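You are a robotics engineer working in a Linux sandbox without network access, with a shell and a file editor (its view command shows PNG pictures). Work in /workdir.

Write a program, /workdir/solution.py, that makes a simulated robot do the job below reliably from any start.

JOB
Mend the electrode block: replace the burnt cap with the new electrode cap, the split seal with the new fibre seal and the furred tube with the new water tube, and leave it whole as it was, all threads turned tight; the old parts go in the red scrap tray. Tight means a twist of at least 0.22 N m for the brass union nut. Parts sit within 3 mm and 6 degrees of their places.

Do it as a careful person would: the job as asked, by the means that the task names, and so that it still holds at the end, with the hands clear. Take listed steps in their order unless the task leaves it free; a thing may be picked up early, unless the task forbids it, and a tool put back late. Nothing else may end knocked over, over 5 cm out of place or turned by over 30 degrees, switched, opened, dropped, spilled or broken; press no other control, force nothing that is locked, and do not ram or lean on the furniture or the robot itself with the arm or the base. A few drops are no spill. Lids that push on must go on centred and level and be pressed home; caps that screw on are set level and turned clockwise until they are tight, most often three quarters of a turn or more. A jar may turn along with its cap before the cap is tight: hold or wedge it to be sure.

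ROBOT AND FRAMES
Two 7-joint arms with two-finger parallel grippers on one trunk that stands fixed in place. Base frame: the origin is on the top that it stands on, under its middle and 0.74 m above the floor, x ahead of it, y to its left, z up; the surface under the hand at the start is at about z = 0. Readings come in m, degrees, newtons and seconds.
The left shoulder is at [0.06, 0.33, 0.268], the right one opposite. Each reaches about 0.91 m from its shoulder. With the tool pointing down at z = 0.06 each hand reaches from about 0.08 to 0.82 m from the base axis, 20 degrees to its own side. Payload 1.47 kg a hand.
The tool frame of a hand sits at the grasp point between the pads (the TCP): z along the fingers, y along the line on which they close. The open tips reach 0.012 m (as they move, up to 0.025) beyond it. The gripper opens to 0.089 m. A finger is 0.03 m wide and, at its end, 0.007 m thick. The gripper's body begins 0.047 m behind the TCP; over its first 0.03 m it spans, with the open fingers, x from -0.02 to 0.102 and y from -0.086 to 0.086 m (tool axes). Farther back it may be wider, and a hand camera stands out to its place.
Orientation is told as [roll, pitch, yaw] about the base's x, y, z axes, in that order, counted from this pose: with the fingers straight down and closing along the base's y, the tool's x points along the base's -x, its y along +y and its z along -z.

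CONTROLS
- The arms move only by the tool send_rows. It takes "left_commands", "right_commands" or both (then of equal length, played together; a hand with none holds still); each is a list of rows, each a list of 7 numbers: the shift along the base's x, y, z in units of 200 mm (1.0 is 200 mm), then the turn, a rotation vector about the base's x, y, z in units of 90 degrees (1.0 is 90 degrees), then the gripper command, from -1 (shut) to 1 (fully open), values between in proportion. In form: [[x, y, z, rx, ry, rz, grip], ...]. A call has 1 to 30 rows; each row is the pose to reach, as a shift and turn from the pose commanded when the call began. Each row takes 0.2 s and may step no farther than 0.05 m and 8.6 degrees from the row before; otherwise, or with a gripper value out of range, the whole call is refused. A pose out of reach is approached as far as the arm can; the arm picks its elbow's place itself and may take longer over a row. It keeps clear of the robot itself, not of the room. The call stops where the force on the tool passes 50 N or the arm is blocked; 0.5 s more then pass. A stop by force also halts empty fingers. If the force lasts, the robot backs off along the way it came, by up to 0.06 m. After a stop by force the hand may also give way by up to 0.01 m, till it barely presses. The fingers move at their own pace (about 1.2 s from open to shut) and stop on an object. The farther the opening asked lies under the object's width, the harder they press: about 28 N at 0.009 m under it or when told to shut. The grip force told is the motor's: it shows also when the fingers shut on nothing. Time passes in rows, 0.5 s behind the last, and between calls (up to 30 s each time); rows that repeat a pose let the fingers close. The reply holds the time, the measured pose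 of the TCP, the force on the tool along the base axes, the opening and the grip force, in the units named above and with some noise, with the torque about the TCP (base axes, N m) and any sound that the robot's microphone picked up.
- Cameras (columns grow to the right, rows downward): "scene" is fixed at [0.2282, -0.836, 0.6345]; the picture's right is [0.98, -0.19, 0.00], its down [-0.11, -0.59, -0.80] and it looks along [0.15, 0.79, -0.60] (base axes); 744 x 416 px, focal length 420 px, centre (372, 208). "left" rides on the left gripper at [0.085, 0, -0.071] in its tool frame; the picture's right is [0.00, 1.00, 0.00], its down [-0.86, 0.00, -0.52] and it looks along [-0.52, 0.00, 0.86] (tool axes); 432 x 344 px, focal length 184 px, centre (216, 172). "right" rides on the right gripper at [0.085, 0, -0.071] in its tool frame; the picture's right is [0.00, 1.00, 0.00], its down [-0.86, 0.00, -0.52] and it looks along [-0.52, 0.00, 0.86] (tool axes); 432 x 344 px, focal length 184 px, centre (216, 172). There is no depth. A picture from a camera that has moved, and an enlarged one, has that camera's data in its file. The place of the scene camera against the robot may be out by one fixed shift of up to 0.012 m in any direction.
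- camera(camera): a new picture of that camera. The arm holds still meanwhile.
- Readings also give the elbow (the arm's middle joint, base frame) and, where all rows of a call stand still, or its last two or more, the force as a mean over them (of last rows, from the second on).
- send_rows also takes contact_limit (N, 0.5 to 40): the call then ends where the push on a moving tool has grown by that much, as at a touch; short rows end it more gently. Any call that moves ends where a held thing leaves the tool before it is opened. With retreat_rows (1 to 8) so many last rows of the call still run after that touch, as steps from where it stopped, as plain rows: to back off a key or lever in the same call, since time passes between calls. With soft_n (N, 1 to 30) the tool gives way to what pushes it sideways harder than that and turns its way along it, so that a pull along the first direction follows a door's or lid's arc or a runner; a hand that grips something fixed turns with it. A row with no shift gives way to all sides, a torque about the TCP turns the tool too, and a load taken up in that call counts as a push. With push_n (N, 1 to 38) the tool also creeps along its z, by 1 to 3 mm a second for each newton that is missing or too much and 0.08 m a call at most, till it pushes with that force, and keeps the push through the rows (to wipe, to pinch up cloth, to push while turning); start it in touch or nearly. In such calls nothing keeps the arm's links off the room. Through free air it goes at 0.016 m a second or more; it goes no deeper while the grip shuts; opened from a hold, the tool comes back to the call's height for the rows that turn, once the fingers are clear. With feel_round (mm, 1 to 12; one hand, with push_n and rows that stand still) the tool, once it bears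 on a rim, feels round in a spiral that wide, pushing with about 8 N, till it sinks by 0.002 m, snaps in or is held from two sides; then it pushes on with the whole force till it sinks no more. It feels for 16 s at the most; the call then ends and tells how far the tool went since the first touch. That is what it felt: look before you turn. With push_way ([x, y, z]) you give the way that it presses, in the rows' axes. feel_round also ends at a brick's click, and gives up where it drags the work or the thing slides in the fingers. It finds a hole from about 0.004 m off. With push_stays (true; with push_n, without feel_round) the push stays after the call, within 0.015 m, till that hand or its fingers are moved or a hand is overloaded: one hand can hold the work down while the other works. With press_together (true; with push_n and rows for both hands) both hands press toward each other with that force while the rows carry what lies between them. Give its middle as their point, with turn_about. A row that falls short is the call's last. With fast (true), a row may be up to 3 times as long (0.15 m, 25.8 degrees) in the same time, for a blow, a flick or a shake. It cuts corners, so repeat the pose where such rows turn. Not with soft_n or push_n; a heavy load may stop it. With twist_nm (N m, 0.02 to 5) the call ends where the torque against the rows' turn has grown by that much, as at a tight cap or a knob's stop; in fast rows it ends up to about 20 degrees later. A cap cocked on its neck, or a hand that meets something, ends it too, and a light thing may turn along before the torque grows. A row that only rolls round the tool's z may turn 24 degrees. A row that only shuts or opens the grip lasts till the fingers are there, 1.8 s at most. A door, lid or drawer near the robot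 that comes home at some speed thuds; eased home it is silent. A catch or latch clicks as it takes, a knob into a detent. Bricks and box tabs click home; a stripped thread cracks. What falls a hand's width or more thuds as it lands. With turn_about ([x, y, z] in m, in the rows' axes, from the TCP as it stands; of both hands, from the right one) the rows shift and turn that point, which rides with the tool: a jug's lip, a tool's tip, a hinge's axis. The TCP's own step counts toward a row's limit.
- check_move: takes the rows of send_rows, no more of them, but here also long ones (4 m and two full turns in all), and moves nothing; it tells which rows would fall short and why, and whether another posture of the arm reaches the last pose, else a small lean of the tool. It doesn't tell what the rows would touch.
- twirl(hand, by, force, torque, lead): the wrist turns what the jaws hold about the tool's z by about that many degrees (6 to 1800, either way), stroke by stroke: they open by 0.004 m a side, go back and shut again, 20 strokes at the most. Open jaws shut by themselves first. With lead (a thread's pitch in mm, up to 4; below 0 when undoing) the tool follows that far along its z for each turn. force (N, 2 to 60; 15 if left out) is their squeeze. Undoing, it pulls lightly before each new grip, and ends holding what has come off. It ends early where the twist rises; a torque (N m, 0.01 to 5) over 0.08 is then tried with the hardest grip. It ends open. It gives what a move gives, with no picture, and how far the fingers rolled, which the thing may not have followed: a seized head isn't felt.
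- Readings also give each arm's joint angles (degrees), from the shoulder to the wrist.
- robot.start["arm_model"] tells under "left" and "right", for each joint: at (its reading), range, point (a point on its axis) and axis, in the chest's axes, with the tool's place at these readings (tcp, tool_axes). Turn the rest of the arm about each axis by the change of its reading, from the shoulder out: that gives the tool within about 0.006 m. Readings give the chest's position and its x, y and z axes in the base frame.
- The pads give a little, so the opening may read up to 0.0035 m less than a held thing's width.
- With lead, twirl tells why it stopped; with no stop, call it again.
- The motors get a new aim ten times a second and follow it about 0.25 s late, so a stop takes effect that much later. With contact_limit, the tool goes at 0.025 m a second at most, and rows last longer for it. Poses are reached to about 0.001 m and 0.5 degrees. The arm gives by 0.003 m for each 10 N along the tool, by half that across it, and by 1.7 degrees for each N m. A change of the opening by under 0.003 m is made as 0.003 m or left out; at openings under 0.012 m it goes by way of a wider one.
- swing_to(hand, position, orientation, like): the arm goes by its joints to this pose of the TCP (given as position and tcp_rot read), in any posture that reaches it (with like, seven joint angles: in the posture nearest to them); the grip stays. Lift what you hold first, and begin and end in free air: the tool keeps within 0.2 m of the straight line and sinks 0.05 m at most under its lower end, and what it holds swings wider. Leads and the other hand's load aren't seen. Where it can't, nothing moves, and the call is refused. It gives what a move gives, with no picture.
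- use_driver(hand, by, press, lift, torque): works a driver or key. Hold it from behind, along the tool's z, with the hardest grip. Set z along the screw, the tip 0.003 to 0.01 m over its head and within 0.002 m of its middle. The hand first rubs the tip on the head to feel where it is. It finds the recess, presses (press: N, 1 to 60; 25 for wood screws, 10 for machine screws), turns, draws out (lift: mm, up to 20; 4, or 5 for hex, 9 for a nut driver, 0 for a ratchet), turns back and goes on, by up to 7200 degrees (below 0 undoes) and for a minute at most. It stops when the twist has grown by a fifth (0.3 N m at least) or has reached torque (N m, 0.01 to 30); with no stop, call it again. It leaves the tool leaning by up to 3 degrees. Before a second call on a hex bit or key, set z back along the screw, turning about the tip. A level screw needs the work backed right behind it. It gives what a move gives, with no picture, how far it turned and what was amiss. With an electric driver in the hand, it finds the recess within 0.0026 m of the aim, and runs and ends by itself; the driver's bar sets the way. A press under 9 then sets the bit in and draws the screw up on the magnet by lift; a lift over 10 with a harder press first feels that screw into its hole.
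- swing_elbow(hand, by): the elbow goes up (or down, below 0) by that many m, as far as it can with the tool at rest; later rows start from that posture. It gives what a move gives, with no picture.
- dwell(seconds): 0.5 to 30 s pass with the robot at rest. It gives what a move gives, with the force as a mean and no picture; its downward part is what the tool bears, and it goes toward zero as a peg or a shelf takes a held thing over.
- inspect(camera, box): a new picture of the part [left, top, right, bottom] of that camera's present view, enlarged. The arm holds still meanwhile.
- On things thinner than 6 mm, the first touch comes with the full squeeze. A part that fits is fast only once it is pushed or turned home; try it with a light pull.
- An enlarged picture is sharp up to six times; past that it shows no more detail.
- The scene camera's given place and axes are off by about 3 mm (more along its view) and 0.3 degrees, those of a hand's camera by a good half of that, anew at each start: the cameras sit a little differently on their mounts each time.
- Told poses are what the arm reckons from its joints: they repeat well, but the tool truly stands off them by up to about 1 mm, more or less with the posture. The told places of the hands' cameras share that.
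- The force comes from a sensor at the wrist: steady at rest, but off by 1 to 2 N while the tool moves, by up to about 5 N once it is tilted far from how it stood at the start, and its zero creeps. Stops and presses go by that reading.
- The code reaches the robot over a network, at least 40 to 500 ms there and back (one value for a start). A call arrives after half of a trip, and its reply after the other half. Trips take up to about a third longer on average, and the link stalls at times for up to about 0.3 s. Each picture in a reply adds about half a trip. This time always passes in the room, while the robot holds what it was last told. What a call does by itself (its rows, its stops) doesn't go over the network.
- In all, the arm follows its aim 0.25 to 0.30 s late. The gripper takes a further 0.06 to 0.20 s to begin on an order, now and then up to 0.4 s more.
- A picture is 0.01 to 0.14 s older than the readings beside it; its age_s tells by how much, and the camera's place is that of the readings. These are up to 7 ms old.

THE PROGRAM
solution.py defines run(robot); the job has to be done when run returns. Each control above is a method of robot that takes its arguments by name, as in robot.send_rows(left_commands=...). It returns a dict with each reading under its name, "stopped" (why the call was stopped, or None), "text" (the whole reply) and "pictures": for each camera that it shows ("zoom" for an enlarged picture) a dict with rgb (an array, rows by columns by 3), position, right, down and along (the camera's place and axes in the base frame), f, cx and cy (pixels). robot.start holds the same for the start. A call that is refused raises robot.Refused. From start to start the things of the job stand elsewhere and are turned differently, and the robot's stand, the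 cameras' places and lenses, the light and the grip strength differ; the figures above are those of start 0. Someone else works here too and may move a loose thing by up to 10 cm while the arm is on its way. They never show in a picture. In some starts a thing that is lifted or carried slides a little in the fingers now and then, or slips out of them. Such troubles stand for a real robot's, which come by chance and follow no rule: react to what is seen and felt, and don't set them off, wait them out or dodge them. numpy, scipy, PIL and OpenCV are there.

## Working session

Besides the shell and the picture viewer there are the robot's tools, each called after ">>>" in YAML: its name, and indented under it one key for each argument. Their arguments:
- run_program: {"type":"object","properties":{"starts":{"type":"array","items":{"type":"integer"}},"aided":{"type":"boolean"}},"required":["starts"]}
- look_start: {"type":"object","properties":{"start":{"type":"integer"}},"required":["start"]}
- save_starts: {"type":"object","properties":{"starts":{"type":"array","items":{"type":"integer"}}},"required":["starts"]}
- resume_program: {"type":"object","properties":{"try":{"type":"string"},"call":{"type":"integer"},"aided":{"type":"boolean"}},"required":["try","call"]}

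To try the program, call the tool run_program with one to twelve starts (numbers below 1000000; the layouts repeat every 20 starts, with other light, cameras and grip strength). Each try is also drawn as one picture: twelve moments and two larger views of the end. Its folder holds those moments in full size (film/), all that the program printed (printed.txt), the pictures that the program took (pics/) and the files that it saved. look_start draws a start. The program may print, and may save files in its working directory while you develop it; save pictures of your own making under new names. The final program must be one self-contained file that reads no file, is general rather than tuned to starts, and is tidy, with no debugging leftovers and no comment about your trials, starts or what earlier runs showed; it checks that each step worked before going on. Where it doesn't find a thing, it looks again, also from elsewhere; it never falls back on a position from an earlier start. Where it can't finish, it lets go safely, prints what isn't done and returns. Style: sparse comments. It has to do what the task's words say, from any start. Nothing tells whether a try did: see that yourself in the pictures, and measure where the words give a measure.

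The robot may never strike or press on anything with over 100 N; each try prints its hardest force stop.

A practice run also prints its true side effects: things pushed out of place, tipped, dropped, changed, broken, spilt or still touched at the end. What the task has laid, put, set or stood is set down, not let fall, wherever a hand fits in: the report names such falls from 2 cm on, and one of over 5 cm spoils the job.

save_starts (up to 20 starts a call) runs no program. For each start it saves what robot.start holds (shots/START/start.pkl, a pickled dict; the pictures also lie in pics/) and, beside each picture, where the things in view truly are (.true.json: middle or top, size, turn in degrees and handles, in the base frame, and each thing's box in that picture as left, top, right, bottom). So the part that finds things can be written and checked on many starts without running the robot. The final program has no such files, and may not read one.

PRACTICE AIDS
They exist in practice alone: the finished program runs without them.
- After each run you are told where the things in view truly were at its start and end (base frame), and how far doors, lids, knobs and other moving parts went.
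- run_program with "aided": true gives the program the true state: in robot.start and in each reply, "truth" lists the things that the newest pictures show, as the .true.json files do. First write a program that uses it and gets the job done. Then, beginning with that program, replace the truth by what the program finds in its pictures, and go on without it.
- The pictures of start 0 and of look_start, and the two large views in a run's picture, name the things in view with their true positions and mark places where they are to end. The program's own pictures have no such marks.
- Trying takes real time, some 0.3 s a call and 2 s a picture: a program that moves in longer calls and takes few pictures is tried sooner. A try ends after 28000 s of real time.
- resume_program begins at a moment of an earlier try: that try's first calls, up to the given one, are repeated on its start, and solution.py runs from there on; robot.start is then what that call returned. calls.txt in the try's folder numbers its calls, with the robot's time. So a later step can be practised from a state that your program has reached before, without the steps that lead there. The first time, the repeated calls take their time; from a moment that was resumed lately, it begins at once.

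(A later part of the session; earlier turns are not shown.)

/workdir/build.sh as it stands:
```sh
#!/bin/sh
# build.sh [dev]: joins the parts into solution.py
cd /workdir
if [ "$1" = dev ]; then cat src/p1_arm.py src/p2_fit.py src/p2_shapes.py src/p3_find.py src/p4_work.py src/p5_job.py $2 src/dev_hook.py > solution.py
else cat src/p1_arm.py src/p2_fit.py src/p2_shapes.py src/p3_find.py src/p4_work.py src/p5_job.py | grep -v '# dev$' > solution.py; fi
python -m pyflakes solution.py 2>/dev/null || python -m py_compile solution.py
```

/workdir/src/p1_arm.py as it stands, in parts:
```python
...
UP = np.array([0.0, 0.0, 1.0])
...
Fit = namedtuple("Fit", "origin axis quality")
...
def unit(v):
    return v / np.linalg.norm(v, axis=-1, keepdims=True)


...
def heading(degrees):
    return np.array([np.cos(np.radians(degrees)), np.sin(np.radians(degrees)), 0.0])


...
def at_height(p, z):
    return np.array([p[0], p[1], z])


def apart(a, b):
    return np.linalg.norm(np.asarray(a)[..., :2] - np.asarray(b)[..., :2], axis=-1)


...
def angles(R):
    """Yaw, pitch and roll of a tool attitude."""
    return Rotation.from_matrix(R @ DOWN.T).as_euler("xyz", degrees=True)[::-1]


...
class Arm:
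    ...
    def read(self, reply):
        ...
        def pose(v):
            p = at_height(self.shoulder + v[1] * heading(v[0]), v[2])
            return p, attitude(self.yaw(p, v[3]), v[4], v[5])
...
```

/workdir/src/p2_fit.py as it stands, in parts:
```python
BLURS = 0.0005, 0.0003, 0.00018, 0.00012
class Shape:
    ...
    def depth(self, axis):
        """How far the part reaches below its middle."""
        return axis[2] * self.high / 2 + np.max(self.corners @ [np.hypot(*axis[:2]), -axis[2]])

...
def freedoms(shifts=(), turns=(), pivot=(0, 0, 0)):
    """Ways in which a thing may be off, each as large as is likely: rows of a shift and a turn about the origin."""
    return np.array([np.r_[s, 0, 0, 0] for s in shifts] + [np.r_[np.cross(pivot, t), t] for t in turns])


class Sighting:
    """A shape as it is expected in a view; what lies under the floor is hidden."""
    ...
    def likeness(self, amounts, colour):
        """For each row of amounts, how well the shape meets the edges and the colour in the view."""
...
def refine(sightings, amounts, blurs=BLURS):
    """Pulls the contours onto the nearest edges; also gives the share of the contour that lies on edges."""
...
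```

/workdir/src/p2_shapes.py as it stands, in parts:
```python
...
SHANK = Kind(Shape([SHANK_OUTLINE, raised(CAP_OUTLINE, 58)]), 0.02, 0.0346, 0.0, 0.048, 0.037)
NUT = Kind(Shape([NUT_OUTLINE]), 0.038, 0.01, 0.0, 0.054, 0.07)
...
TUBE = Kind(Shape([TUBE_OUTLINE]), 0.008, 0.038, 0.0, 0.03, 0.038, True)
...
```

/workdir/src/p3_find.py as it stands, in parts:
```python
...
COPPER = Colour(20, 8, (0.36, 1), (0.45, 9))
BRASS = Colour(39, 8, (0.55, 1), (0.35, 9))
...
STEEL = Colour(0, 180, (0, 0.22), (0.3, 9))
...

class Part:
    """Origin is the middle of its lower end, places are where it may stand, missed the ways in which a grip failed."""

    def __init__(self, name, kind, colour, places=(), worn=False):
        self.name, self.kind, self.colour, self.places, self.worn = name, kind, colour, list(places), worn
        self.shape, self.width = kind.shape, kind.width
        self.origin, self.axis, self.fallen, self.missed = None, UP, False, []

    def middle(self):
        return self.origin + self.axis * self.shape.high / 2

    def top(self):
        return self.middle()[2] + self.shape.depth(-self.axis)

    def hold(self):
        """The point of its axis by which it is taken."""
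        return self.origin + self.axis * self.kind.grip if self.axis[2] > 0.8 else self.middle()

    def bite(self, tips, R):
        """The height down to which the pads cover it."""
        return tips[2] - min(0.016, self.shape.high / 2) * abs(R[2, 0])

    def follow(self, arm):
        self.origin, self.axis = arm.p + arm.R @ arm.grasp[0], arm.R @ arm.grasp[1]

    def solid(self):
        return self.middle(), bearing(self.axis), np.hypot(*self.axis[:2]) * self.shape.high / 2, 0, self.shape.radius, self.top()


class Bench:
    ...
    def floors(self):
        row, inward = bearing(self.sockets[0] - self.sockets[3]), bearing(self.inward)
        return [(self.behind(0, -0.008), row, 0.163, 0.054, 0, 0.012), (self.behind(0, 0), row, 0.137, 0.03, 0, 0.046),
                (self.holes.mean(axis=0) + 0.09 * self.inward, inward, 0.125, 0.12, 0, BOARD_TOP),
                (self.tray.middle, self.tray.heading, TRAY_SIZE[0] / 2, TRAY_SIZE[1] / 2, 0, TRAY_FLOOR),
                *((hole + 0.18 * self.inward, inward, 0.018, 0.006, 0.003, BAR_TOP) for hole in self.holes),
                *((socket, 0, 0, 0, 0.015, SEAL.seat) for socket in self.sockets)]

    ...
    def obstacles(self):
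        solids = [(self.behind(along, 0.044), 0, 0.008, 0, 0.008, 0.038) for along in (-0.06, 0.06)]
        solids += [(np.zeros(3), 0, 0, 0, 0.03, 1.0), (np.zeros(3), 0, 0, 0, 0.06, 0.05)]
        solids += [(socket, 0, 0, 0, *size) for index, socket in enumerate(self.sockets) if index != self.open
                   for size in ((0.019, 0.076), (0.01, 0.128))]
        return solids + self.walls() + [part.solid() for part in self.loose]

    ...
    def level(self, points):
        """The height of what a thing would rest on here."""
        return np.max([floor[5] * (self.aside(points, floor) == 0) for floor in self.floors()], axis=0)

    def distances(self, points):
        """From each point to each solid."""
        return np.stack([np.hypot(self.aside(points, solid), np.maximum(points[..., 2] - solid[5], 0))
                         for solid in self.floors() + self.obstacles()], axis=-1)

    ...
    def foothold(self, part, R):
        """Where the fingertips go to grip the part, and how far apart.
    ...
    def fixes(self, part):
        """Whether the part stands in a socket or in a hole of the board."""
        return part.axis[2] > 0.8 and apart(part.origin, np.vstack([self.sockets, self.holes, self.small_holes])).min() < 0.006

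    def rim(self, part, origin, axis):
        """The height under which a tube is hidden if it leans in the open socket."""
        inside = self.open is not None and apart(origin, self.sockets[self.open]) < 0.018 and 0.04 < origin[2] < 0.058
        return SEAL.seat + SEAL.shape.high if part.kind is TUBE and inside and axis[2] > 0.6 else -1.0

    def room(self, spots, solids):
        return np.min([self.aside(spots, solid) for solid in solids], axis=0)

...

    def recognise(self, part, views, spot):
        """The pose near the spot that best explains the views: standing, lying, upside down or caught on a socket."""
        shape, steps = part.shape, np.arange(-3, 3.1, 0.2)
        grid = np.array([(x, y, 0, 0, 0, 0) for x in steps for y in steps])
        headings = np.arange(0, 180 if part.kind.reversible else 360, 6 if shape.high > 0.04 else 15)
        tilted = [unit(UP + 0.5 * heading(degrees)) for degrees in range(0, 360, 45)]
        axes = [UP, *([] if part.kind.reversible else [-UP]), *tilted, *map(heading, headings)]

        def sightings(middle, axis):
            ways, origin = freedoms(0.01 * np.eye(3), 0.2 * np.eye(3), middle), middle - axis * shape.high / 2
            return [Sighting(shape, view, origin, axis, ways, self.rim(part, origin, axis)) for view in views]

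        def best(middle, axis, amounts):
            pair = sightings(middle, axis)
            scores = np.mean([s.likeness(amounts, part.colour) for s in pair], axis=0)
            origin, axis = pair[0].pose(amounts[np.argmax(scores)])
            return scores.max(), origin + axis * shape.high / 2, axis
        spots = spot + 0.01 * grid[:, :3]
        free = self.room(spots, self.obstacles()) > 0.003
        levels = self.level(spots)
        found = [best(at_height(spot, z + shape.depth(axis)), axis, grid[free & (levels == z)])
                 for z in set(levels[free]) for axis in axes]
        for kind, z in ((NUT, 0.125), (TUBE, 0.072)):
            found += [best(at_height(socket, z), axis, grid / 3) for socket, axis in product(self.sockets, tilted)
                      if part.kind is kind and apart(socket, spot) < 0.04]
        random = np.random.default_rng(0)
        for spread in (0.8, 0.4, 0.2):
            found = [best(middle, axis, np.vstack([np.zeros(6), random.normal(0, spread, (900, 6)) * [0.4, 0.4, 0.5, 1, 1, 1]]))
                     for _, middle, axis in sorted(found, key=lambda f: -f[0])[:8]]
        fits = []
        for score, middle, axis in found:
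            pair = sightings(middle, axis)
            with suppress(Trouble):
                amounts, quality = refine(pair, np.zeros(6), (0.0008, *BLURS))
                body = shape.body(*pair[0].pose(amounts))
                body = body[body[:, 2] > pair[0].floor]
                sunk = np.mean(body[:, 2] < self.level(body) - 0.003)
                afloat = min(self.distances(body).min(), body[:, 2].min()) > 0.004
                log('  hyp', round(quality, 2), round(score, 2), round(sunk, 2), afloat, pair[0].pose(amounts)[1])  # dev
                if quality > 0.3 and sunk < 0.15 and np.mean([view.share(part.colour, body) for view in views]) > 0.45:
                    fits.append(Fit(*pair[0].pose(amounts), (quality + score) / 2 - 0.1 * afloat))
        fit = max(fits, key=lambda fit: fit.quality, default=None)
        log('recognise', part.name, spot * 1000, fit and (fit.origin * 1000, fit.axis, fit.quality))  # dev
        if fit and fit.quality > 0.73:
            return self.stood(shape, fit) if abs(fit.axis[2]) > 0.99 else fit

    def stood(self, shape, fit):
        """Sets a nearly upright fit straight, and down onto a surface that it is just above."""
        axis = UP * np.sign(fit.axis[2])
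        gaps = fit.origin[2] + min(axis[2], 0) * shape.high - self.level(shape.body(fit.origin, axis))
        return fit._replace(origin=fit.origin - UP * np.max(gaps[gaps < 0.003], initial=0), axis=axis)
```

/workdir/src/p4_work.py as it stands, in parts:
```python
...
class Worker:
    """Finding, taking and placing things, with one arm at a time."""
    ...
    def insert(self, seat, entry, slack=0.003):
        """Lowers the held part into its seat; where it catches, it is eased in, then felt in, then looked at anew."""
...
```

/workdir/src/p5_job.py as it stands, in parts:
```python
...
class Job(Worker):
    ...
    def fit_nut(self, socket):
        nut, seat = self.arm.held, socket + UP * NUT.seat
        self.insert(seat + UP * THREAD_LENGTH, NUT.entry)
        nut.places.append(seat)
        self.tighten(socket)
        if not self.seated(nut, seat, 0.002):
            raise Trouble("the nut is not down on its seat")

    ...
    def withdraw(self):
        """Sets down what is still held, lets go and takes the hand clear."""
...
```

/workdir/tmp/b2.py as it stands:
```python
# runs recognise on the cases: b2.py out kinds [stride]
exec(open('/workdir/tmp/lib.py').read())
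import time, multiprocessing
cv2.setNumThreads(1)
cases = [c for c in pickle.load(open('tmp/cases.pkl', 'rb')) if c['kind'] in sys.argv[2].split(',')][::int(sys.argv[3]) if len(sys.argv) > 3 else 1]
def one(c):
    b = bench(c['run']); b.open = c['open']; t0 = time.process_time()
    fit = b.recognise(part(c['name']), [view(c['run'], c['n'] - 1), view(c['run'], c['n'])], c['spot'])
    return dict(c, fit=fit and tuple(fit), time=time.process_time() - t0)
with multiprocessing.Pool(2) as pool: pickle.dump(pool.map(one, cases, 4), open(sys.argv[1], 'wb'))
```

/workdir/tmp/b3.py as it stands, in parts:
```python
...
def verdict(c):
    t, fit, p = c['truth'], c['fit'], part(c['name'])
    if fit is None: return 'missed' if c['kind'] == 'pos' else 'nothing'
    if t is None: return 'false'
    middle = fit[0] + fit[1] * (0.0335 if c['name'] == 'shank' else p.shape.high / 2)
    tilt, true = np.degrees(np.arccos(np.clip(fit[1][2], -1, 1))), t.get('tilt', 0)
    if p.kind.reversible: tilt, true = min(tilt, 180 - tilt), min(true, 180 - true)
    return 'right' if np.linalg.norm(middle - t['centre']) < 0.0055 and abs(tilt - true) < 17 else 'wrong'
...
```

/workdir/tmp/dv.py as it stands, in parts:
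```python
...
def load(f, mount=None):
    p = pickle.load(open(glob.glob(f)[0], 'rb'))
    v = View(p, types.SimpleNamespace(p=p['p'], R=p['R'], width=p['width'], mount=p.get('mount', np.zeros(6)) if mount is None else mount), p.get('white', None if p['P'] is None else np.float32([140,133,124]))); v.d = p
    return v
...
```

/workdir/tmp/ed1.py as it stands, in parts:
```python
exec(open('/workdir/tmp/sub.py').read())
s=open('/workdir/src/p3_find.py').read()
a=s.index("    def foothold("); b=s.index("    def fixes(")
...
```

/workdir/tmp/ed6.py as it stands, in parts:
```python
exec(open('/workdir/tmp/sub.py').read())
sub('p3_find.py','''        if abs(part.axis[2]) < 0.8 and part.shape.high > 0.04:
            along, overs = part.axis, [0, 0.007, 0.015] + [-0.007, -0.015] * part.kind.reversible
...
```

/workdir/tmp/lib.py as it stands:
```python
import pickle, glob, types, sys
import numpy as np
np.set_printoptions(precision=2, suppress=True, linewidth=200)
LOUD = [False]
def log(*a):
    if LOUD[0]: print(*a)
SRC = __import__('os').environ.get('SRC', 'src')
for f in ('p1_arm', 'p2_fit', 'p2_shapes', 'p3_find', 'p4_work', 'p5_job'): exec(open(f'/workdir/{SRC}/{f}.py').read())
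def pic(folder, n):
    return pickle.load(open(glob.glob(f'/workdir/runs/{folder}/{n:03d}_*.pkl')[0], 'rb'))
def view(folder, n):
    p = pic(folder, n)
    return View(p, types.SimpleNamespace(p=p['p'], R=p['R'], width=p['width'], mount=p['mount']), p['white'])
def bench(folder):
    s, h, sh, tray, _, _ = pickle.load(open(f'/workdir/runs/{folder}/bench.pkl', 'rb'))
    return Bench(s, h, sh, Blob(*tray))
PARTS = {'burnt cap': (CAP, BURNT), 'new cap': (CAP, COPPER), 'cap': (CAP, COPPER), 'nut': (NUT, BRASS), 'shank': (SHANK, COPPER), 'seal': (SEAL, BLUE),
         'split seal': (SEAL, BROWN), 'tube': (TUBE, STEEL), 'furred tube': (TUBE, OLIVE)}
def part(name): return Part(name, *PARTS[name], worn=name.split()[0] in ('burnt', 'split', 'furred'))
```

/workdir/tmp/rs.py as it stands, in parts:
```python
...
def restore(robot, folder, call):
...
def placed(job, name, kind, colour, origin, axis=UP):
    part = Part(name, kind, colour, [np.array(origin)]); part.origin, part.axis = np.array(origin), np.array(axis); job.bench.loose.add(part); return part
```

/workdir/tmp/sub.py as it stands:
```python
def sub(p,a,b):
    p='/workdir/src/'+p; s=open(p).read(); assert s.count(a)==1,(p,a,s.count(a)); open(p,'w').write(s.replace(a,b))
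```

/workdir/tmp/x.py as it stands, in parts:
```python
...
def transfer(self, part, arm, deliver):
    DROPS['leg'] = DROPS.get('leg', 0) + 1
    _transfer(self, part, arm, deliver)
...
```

```bash
cd /workdir && python3 - <<'E'
exec(open('/workdir/tmp/sub.py').read())
sub('p3_find.py','''        tilted = [unit(UP + 0.5 * heading(degrees)) for degrees in range(0, 360, 45)]
        axes = [UP, *([] if part.kind.reversible else [-UP]), *tilted, *map(heading, headings)]
''','''        tilted = [UP, *(unit(UP + 0.5 * heading(degrees)) for degrees in range(0, 360, 45))]
        overturned = [-axis for axis in tilted] + [unit(heading(degrees) - UP * 0.7) for degrees in range(0, 360, 30)]
        axes = [*tilted, *([] if part.kind.reversible else overturned), *map(heading, headings)]
''')
sub('p3_find.py','''            found = [best(middle, axis, np.vstack([np.zeros(6), random.normal(0, spread, (900, 6)) * [0.4, 0.4, 0.5, 1, 1, 1]]))
                     for _, middle, axis in sorted(found, key=lambda f: -f[0])[:8]]
''','''            found = [best(middle, axis, np.vstack([np.zeros(6), random.normal(0, spread, (900, 6)) * [0.4, 0.4, 0.5, 1, 1, 1]]))
                     for _, middle, axis in distinct(found)[:10]]
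''')
sub('p3_find.py','''class Part:''','''def distinct(guesses):
    """Scored guesses at a middle and an axis, the best first, without those that are much like a better one."""
    kept = []
    for guess in sorted(guesses, key=lambda guess: -guess[0]):
        if all(guess[2] @ axis < 0.93 or np.linalg.norm(guess[1] - middle) > 0.006 for _, middle, axis in kept):
            kept.append(guess)
    return kept


class Part:''')
sub('p3_find.py','''log('  hyp', round(quality, 2), round(score, 2), round(sunk, 2), afloat, pair[0].pose(amounts)[1])  # dev''','''log('  hyp', round(quality, 2), round(score, 2), round(sunk, 2), afloat, *pair[0].pose(amounts), round(np.mean([view.share(part.colour, body) for view in views]), 2))  # dev''')
E
python3 - <<'E'
s=open('/workdir/tmp/b2.py').read()
s=s.replace("def one(c):","""if 'hard' in sys.argv[2]:
    exec(open('tmp/b3.py').read().split('for f in')[0].split('\\n', 2)[2])
    cases = [c for c in pickle.load(open('tmp/r0.pkl', 'rb')) if verdict(c) != 'right']
HYPS = []
def log(*a):
    if a[0] == '  hyp': HYPS.append(a[1:])
def one(c):
    HYPS.clear()""").replace("time=time.process_time() - t0","time=time.process_time() - t0, hyps=list(HYPS)").replace("pool.map(one, cases, 4)","pool.map(one, cases, 1)")
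open('/workdir/tmp/b2.py','w').write(s)
E
cat > tmp/b4.py <<'E'
exec(open('/workdir/tmp/b3.py').read().split('for f in')[0])
for c in pickle.load(open(sys.argv[1], 'rb')):
    if verdict(c) in ('right', 'nothing') and '-a' not in sys.argv: continue
    print(verdict(c), c['run'], c['n'], c['name'], c['truth'] and (c['truth']['centre'], c['truth']['tilt']))
    for q, s, sunk, afloat, o, a, share in sorted(c['hyps'], key=lambda h: -h[0] - h[1])[:3]:
        print('    ', q, s, 'sunk', sunk, afloat, 'share', share, ((o + a * part(c['name']).shape.high / 2) * 1000).round(), int(np.degrees(np.arccos(np.clip(a[2], -1, 1)))), verdict(dict(c, fit=(o, a))))
E
export OMP_NUM_THREADS=1 OPENBLAS_NUM_THREADS=1; python3 tmp/b2.py tmp/r1.pkl hard && python3 tmp/b3.py tmp/r1.pkl && python3 tmp/b4.py tmp/r1.pkl
```

```text
tmp/r1.pkl [(('pos', 'missed'), 4), (('pos', 'right'), 10), (('pos', 'wrong'), 4)] time 4.33
missed 044_start5 76 tube ([0.344, 0.319, 0.032], 13)
     0.57 1.09 sunk 0.19 False share 0.99 [344. 319.  31.] 13 right
     0.19 0.94 sunk 0.11 False share 1.0 [339. 334.  33.] 25 wrong
     0.15 0.76 sunk 0.0 False share 1.0 [341. 337.  20.] 88 wrong
wrong 050_start14 276 new cap ([0.225, 0.098, 0.011], 0)
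     0.5 1.14 sunk 0.0 False share 0.93 [225. 100.  13.] 17 wrong
     0.38 1.17 sunk 0.0 False share 0.97 [224.  98.  12.] 6 right
     0.32 1.06 sunk 0.07 False share 0.9 [223.  98.   5.] 71 wrong
wrong 060_start5 118 shank ([0.374, 0.207, 0.013], 95)
     0.32 1.14 sunk 0.02 False share 0.99 [368. 205.   6.] 95 wrong
     0.21 1.02 sunk 0.09 False share 0.97 [369. 205.   5.] 89 wrong
     0.22 0.97 sunk 0.04 False share 0.92 [369. 203.  11.] 109 right
missed 069_start7 46 nut ([0.056, -0.001, 0.011], 180)
     0.32 0.56 sunk 0.0 False share 0.08 [ 62. -16.  21.] 89 wrong
     0.2 0.59 sunk 0.03 False share 0.14 [64. -8. 14.] 108 wrong
     0.2 0.55 sunk 0.0 False share 0.18 [60. -0. 18.] 15 wrong
missed 072_start12 185 tube ([0.234, 0.527, 0.004], 90)
     0.77 1.15 sunk 0.35 False share 1.0 [235. 528.  -1.] 89 wrong
     0.37 1.03 sunk 0.03 False share 1.0 [231. 532.  15.] 39 wrong
     0.3 1.02 sunk 0.04 False share 1.0 [237. 522.  17.] 33 wrong
wrong 072_start14 24 burnt cap ([0.362, 0.084, 0.022], 90)
     0.39 1.09 sunk 0.01 False share 0.87 [359.  82.  28.] 33 wrong
     0.4 1.05 sunk 0.09 False share 0.89 [361.  84.  21.] 90 right
     0.32 1.1 sunk 0.02 False share 0.89 [359.  85.  23.] 22 wrong
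wrong 072_start14 128 new cap ([0.212, 0.082, 0.01], 98)
     0.52 1.19 sunk 0.0 False share 0.97 [212.  84.  10.] 21 wrong
     0.46 1.2 sunk 0.0 False share 0.99 [211.  83.  11.] 98 right
     0.4 1.16 sunk 0.0 True share 0.9 [212.  83.  21.] 10 wrong
missed 072_start4 124 nut ([0.349, -0.085, 0.081], 180)
     0.32 0.74 sunk 0.05 False share 0.17 [365. -77.  72.] 89 wrong
     0.32 0.74 sunk 0.01 False share 0.17 [366. -74.  72.] 92 wrong
     0.27 0.72 sunk 0.22 False share 0.23 [360. -77.  61.] 84 wrong
```

```bash
cd /workdir && python3 - <<'E'
exec(open('/workdir/tmp/sub.py').read())
s=open('/workdir/src/p3_find.py').read()
a=s.index("    def recognise(self"); b=s.index("    def stood(self")
s=s[:a]+'''    def recognise(self, part, views, spot):
        """The pose near the spot that best explains the views: standing, lying, upside down or caught on a socket."""
        shape, steps = part.shape, np.arange(-3, 3.1, 0.2)
        grid = np.array([(x, y, 0, 0, 0, 0) for x in steps for y in steps])
        headings = np.arange(0, 180 if part.kind.reversible else 360, 6 if shape.high > 0.04 else 15)
        tilted = [UP, *(unit(UP + 0.5 * heading(degrees)) for degrees in range(0, 360, 45))]
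        overturned = [-axis for axis in tilted] + [unit(heading(degrees) - UP * 0.7) for degrees in range(0, 360, 30)]
        axes = [*tilted, *([] if part.kind.reversible else overturned), *map(heading, headings)]

        def sightings(middle, axis, lift=0.01):
            ways, origin = freedoms(np.diag([0.01, 0.01, lift]), 0.2 * np.eye(3), middle), middle - axis * shape.high / 2
            return [Sighting(shape, view, origin, axis, ways, self.rim(part, origin, axis)) for view in views]

        def best(middle, axis, amounts):
            pair = sightings(middle, axis)
            sunk = np.maximum(self.level(middle) + min(part.width, shape.high) / 2 - middle[2] - 0.01 * amounts[:, 2], 0)
            scores = np.mean([s.likeness(amounts, part.colour) for s in pair], axis=0) - 20 * np.minimum(sunk, 0.005)
            origin, axis = pair[0].pose(amounts[np.argmax(scores)])
            return scores.max(), origin + axis * shape.high / 2, axis
        spots = spot + 0.01 * grid[:, :3]
        free = self.room(spots, self.obstacles()) > 0.003
        levels = self.level(spots)
        found = [best(at_height(spot, z + shape.depth(axis)), axis, grid[free & (levels == z)])
                 for z in set(levels[free]) for axis in axes]
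        for kind, z, poses in ((NUT, 0.125, tilted + overturned), (NUT, 0.081, [-UP]), (TUBE, 0.072, tilted)):
            found += [best(at_height(socket, z), axis, grid / 3) for socket, axis in product(self.sockets, poses)
                      if part.kind is kind and apart(socket, spot) < 0.04]
        random = np.random.default_rng(0)
        for spread in (0.8, 0.4, 0.2):
            found = [best(middle, axis, np.vstack([np.zeros(6), random.normal(0, spread, (900, 6)) * [0.4, 0.4, 0.5, 1, 1, 1]]))
                     for _, middle, axis in distinct(found)[:10]]
        fits = []
        for score, middle, axis in found:
            pair = sightings(middle, axis, 0.001)
            with suppress(Trouble):
                amounts, quality = refine(pair, np.zeros(6), (0.0008, *BLURS))
                fit = Fit(*pair[0].pose(amounts), (quality + score) / 2)
                body = shape.body(fit.origin, fit.axis)
                body = body[body[:, 2] > pair[0].floor]
                log('  hyp', round(quality, 2), round(score, 2), self.doubt(fit, body), False, *pair[0].pose(amounts), round(np.mean([view.share(part.colour, body) for view in views]), 2))  # dev
                if quality > 0.3 and np.mean([view.share(part.colour, body) for view in views]) > 0.45:
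                    fits.append(fit._replace(quality=fit.quality - self.doubt(fit, body)))
        fit = max(fits, key=lambda fit: fit.quality, default=None)
        log('recognise', part.name, spot * 1000, fit and (fit.origin * 1000, fit.axis, fit.quality))  # dev
        if fit and fit.quality > 0.73:
            return self.stood(shape, fit) if abs(fit.axis[2]) > 0.99 else fit

    def doubt(self, fit, body):
        """How much speaks against a pose: being sunk into something, afloat, or tilted with nothing to lean on."""
        lowest = body[:, 2].min()
        props = [solid for solid in self.floors() + self.obstacles() if solid[5] > lowest + 0.004]
        sunk = np.mean(body[:, 2] < self.level(body) - 0.003) > (0.3 if self.fixes(fit) else 0.15)
        afloat = min(self.distances(body).min(), lowest) > 0.004
        tilted = 0.5 < fit.axis[2] < 0.98 and self.room(body, props).min() > 0.004
        return sunk + 0.1 * (afloat or tilted)

'''+s[b:]
open('/workdir/src/p3_find.py','w').write(s)
E
export OMP_NUM_THREADS=1 OPENBLAS_NUM_THREADS=1; python3 tmp/b2.py tmp/r1.pkl hard && python3 tmp/b3.py tmp/r1.pkl && python3 tmp/b4.py tmp/r1.pkl
```

```text
tmp/r1.pkl [(('pos', 'missed'), 3), (('pos', 'right'), 14), (('pos', 'wrong'), 1)] time 4.65
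missed 060_start5 118 shank ([0.374, 0.207, 0.013], 95)
     0.32 1.11 sunk 0.0 False share 0.99 [368. 205.   6.] 95 wrong
     0.22 1.02 sunk 0.0 False share 0.96 [369. 205.   7.] 86 wrong
     0.23 0.97 sunk 0.0 False share 0.91 [369. 203.  12.] 107 right
missed 069_start7 46 nut ([0.056, -0.001, 0.011], 180)
     0.33 0.56 sunk 0.0 False share 0.08 [ 62. -16.  21.] 89 wrong
     0.2 0.59 sunk 0.0 False share 0.14 [64. -8. 15.] 109 wrong
     0.2 0.55 sunk 0.0 False share 0.18 [60. -0. 18.] 15 wrong
wrong 072_start14 24 burnt cap ([0.362, 0.084, 0.022], 90)
     0.37 1.09 sunk 0.0 False share 0.87 [359.  81.  27.] 34 wrong
     0.4 1.05 sunk 0.0 False share 0.89 [361.  84.  21.] 91 right
     0.34 1.05 sunk 0.0 False share 0.87 [360.  83.  29.] 75 wrong
missed 072_start4 124 nut ([0.349, -0.085, 0.081], 180)
     0.46 0.99 sunk 0.0 False share 0.58 [350. -86.  81.] 178 right
     0.36 0.74 sunk 0.0 False share 0.16 [364. -77.  68.] 89 wrong
     0.3 0.74 sunk 0.0 False share 0.14 [364. -75.  70.] 92 wrong
```

```bash
cd /workdir && python3 - <<'E'
exec(open('/workdir/tmp/sub.py').read())
sub('p3_find.py','''        for kind, z, poses in ((NUT, 0.125, tilted + overturned), (NUT, 0.081, [-UP]), (TUBE, 0.072, tilted)):''','''        for kind, z, poses in ((NUT, 0.125, tilted + overturned), (TUBE, 0.072, tilted)):''')
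E
rm -rf tmp/snap; cp -r src tmp/snap
export OMP_NUM_THREADS=1 OPENBLAS_NUM_THREADS=1
(SRC=tmp/snap python3 tmp/b2.py tmp/r2.pkl pos; SRC=tmp/snap python3 tmp/b2.py tmp/r2n.pkl none,edge 2; SRC=keep/src_v12 python3 tmp/b2.py tmp/r0n.pkl none,edge 2) > tmp/bench.log 2>&1 &
grep -h "locate" runs/072_start4/log.txt | awk -F'[ c]' '$3>=350 && $3<=385' | cut -c1-100 | head -3; grep -h "locate" runs/072_start14/log.txt | awk -F'[ c]' '$3>=1100 && $3<=1135' | cut -c1-100 | head -3
awk '$1>=551 && $1<=554' runs/072_start4/moves.txt | cut -c1-60; awk '$1>=1242 && $1<=1245' runs/072_start14/moves.txt | cut -c1-60; grep "insert shank" runs/072_start14/log.txt | tail -1;  awk '$1>=1180 && $1<=1190' runs/072_start14/moves.txt | grep let_go | cut -c1-120
```

```text
[735s c351 p75] locate [350.93 -16.35  53.98] off [-0.07 -0.45 -0.09] q 0.57
[738s c353 p76] locate [471.43 220.    18.13] off [ 0.03 -0.44  0.13] q 1.0
[745s c357 p78] locate [350.99 -86.28  -0.13] off [-0.12 -0.38 -0.2 ] q 0.68
[2158s c1120 p313] locate [398.08  85.08  52.96] off [-1.    0.41 -0.08] q 0.52
[2162s c1122 p314] locate [415.97 308.36  18.12] off [-0.05 -0.2   0.12] q 1.0
[2168s c1126 p316] locate [399.35  14.9   -0.88] off [0.08 0.23 0.08] q 0.59
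551 1154.6 r catch<attempt<persist<transfer dwell {'seconds'
553 1157.1 l send<jaws<catch<attempt (1, ([0., 0., 0.])) {} 
554 1158.4 l send<follow<follow<move (2, ([-0.21, -0.24, -8.
1242 2394.4 r catch<attempt<persist<transfer dwell {'seconds
1244 2395.8 l send<jaws<catch<attempt (1, ([0., 0., 0.])) {}
1245 2397.0 l send<follow<follow<move (2, ([ -0.55,  -0.9 , 
[2302s c1187 p328] insert shank None [ 0.16 -0.17 -0.47]
1188 2302.8 l send<jaws<let_go<insert (1, ([0., 0., 0.])) {} -> [415.4 309.2  65.3] [ 0.  -0.1 56.4] F [ 0.3 -0.5  1.8] 
```

```bash
cd /workdir && cat > tmp/e14.py <<'E'

def run(robot):
    n, call, socket = (4, 553, [.351, -.0863, 0]) if robot.start['clock'] < 2000 else (14, 1244, [.3994, .0149, 0])
    job = restore(robot, f'072_start{n}', call); b = job.bench; job.arm = job.left
    b.sockets[:] = np.array(socket) + np.outer(2 - np.arange(4), [0, .07, 0])
    if n == 4:
        part = Part('nut', NUT, BRASS); part.origin = np.array([.2814, -.0896, .152]); deliver = lambda: job.fit_nut(b.sockets[2])
    else:
        b.open = 2; placed(job, 'nut', NUT, BRASS, [.283, .011, 0]); placed(job, 'shank', SHANK, COPPER, [.416, .3084, .006])
        part = Part('tube', TUBE, STEEL); part.origin = np.array([.3996, .0155, .129]); deliver = lambda: job.insert(b.sockets[2] + UP * TUBE.seat, TUBE.entry, .004)
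    with suppress(Trouble): job.transfer(part, job.arm, deliver); print('delivered')
    job.withdraw()
_grip = Worker.grip
def grip(self, part, R):
    log('NOTE', 'take', part.name, (part.middle() * 1000).round(), part.axis, angles(R).round(), [(v * 1000).round(1) for v in map(np.array, self.bench.foothold(part, R))])
    _grip(self, part, R)
Worker.grip = grip
E
cat tmp/rs.py tmp/e14.py > tmp/x.py && ./build.sh dev tmp/x.py
```

```text
(no output)
```

>>> resume_program:
  try: "072_start4"
  call: 553
  aided: true

```text
start 4: the program ran to its end; ended at 1460 s after 144 calls; force stops 0; side effects: none; picture: runs/073_start4/film.png
truly, at the start (base frame, m): electrode shank middle [0.35, 0.055, 0.081], turned -90.0 degrees; fibre seal middle [0.275, 0.318, 0.028], turned -83.0 degrees; electrode shank middle [0.35, -0.015, 0.081], turned -90.0 degrees; water tube middle [0.404, 0.273, 0.032], turned -83.0 degrees; electrode shank middle [0.35, -0.085, 0.081], turned -90.0 degrees; electrode shank middle [0.35, -0.155, 0.081], turned -90.0 degrees; brass union nut middle [0.35, 0.055, 0.065], turned -90.0 degrees; electrode cap middle [0.235, -0.054, 0.011], turned -165.0 degrees; brass union nut middle [0.35, -0.015, 0.065], turned -90.0 degrees; electrode cap middle [0.35, -0.015, 0.117], turned -90.0 degrees; brass union nut middle [0.35, -0.085, 0.065], turned -90.0 degrees; electrode cap middle [0.35, -0.085, 0.117], turned -90.0 degrees; brass union nut middle [0.35, -0.155, 0.065], turned -90.0 degrees; electrode cap middle [0.35, -0.155, 0.117], turned -90.0 degrees; burnt cap middle [0.35, 0.055, 0.117], turned -90.0 degrees; scrap tray top [0.225, -0.273, 0.004], turned -68.0 degrees
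truly, at the end (base frame, m): electrode shank middle [0.35, 0.055, 0.081], turned -90.0 degrees; electrode shank middle [0.35, -0.015, 0.081], turned -56.0 degrees; electrode shank middle [0.35, -0.085, 0.081], turned -98.0 degrees; electrode shank middle [0.35, -0.155, 0.081], turned -90.0 degrees; brass union nut middle [0.35, 0.055, 0.065], turned -90.0 degrees; electrode cap middle [0.35, 0.055, 0.118], turned -145.0 degrees; brass union nut middle [0.35, -0.015, 0.065], turned 140.0 degrees; electrode cap middle [0.35, -0.015, 0.117], turned -56.0 degrees; brass union nut middle [0.35, -0.085, 0.065], turned -81.0 degrees; electrode cap middle [0.35, -0.085, 0.117], turned -98.0 degrees; brass union nut middle [0.35, -0.155, 0.065], turned -90.0 degrees; electrode cap middle [0.35, -0.155, 0.117], turned -90.0 degrees; burnt cap middle [0.249, -0.28, 0.015], turned 14.0 degrees; split seal middle [0.229, -0.235, 0.006], turned -175.0 degrees; furred tube middle [0.258, -0.261, 0.03], turned 138.0 degrees; scrap tray top [0.229, -0.274, 0.004], turned -67.0 degrees
[1219s c26 p7] NOTE take nut [163. -87.  11.] [ 0.  0. -1.] [-30.  45.   0.] [array([158.5, -84.7,  11.7]), np.float64(54.0)]
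[1268s c45 p10] NOTE take nut [209. -21.  18.] [ 0.55 -0.83  0.  ] [123.   0.   0.] [array([209.2, -21.3,  10.9]), np.float64(54.0)]
[1301s c60 p13] NOTE take nut [150.  36.  18.] [ 0.85  0.53 -0.01] [32. 45. -0.] [array([146.2,  33.2,  13.4]), np.float64(54.0)]
[1328s c69 p14] NOTE take nut [153. -36.  11.] [0. 0. 1.] [-16.   0.   0.] [array([152.5, -36.5,   9.8]), np.float64(54.0)]
delivered
```

>>> resume_program:
  try: "072_start14"
  call: 1244
  aided: true

```text
start 14: the program ran to its end; ended at 2518 s after 56 calls; force stops 0; side effects: none; picture: runs/074_start14/film.png
truly, at the start (base frame, m): electrode shank middle [0.4, 0.155, 0.081], turned -90.0 degrees; fibre seal middle [0.201, 0.335, 0.028], turned -64.0 degrees; electrode shank middle [0.4, 0.085, 0.081], turned -90.0 degrees; water tube middle [0.336, 0.336, 0.032], turned -64.0 degrees; electrode shank middle [0.4, 0.015, 0.081], turned -90.0 degrees; electrode shank middle [0.4, -0.055, 0.081], turned -90.0 degrees; brass union nut middle [0.4, 0.155, 0.065], turned -90.0 degrees; electrode cap middle [0.225, 0.098, 0.011], turned -35.0 degrees; brass union nut middle [0.4, 0.085, 0.065], turned -90.0 degrees; electrode cap middle [0.4, 0.085, 0.117], turned -90.0 degrees; brass union nut middle [0.4, 0.015, 0.065], turned -90.0 degrees; electrode cap middle [0.4, 0.015, 0.117], turned -90.0 degrees; brass union nut middle [0.4, -0.055, 0.065], turned -90.0 degrees; electrode cap middle [0.4, -0.055, 0.117], turned -90.0 degrees; burnt cap middle [0.4, 0.155, 0.117], turned -90.0 degrees; scrap tray top [0.256, -0.24, 0.004], turned -95.0 degrees
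truly, at the end (base frame, m): electrode shank middle [0.4, 0.155, 0.081], turned -90.0 degrees; fibre seal middle [0.4, 0.085, 0.064], turned -11.0 degrees; electrode shank middle [0.4, 0.085, 0.081], turned 76.0 degrees; water tube middle [0.4, 0.015, 0.056], turned 87.0 degrees; fibre seal middle [0.226, -0.178, 0.018], turned 61.0 degrees; electrode shank middle [0.418, 0.309, 0.04], turned -77.0 degrees; electrode shank middle [0.4, -0.055, 0.081], turned -90.0 degrees; brass union nut middle [0.4, 0.155, 0.065], turned -90.0 degrees; electrode cap middle [0.4, 0.155, 0.117], turned -157.0 degrees; brass union nut middle [0.4, 0.085, 0.065], turned 42.0 degrees; electrode cap middle [0.4, 0.085, 0.117], turned 76.0 degrees; brass union nut middle [0.283, 0.011, 0.011], turned 107.0 degrees; electrode cap middle [0.418, 0.309, 0.075], turned -77.0 degrees; brass union nut middle [0.4, -0.055, 0.065], turned -91.0 degrees; electrode cap middle [0.4, -0.055, 0.117], turned -90.0 degrees; burnt cap middle [0.276, -0.204, 0.014], turned -179.0 degrees
[2411s c6 p2] NOTE take tube [410.  -8.  49.] [ 0.95  0.31 -0.01] [16. 24.  0.] [array([437.2,   0.5,  45. ]), np.float64(24.0)]
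[2438s c17 p2] NOTE lowered tube True [-0.21 -1.54  5.93]
[2457s c26 p5] NOTE take tube [272. 125.   6.] [0.49 0.87 0.02] [-119.   45.    0.] [array([270.4, 121.8,  11.7]), np.float64(24.0)]
[2481s c35 p5] NOTE lowered tube True [ 0.32 -0.16  3.4 ]
[2487s c39 p6] NOTE take tube [202.  61.  26.] [0. 0. 1.] [-3.  0.  0.] [array([202.3,  60.8,  38. ]), np.float64(24.0)]
delivered
```

```bash
cd /workdir; cat tmp/bench.log | tail -3; ls -la tmp/r*.pkl | cut -c25-; python3 tmp/b3.py tmp/r0.pkl tmp/r0n.pkl;  python3 tmp/b3.py tmp/r2.pkl tmp/r2n.pkl -v | cut -c1-150
```

```text
 161672 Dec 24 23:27 tmp/r0.pkl
 352854 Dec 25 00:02 tmp/r0n.pkl
  31783 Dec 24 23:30 tmp/r1.pkl
 615860 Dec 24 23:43 tmp/r2.pkl
 560449 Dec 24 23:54 tmp/r2n.pkl
tmp/r0.pkl [(('pos', 'missed'), 8), (('pos', 'right'), 335), (('pos', 'wrong'), 10)] time 3.7
tmp/r0n.pkl [(('edge', 'nothing'), 25), (('edge', 'right'), 7), (('none', 'false'), 18), (('none', 'nothing'), 259)] time 3.19
tmp/r2.pkl [(('pos', 'missed'), 3), (('pos', 'right'), 349), (('pos', 'wrong'), 1)] time 4.22
  missed pos 060_start5 118 shank ([0.374, 0.207, 0.013], 95) None
  missed pos 069_start7 46 nut ([0.056, -0.001, 0.011], 180) None
  wrong pos 072_start14 24 burnt cap ([0.362, 0.084, 0.022], 90) ([0.359, 0.081, 0.027], 34, 0.73)
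  missed pos 072_start4 124 nut ([0.349, -0.085, 0.081], 180) None
tmp/r2n.pkl [(('edge', 'nothing'), 25), (('edge', 'right'), 7), (('none', 'false'), 16), (('none', 'nothing'), 261)] time 4.01
  false none 035_start12 78 split seal None ([0.308, -0.413, 0.006], 0, 0.84)
  false none 035_start6 66 furred tube None ([0.267, -0.189, 0.03], 0, 0.9)
  false none 044_start2 30 new cap None ([0.418, 0.129, 0.056], 15, 0.74)
  false none 050_start10 73 furred tube None ([0.392, -0.11, 0.038], 0, 0.9)
  false none 050_start16 79 furred tube None ([0.392, -0.257, 0.073], 12, 0.82)
  false none 053_start0 117 furred tube None ([0.331, -0.339, 0.03], 0, 0.96)
  false none 053_start12 50 split seal None ([0.524, 0.01, 0.002], 0, 0.92)
  false none 053_start6 173 split seal None ([0.348, -0.267, 0.001], 0, 0.89)
  false none 060_start10 86 split seal None ([0.324, -0.228, 0.005], 0, 0.88)
  false none 060_start10 157 furred tube None ([0.444, -0.16, 0.008], 89, 0.87)
  false none 060_start10 165 furred tube None ([0.451, -0.158, 0.008], 89, 0.87)
  false none 060_start2 82 furred tube None ([0.409, -0.03, 0.066], 46, 0.86)
  false none 060_start2 157 furred tube None ([0.41, -0.03, 0.066], 45, 0.85)
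  false none 069_start3 27 new cap None ([0.416, 0.131, 0.056], 84, 0.76)
  false none 069_start3 126 furred tube None ([0.291, -0.106, 0.003], 89, 1.04)
  false none 072_start6 140 furred tube None ([0.473, 0.134, 0.003], 90, 0.89)
```

```bash
cd /workdir && mkdir -p keep/src_v13 && cp src/*.py keep/src_v13/ && ./build.sh && grep -c "log(\|# dev\|open(\|pickle" solution.py; wc -l solution.py; awk 'length>140' solution.py | wc -l
```

```text
0
1626 solution.py
0
```

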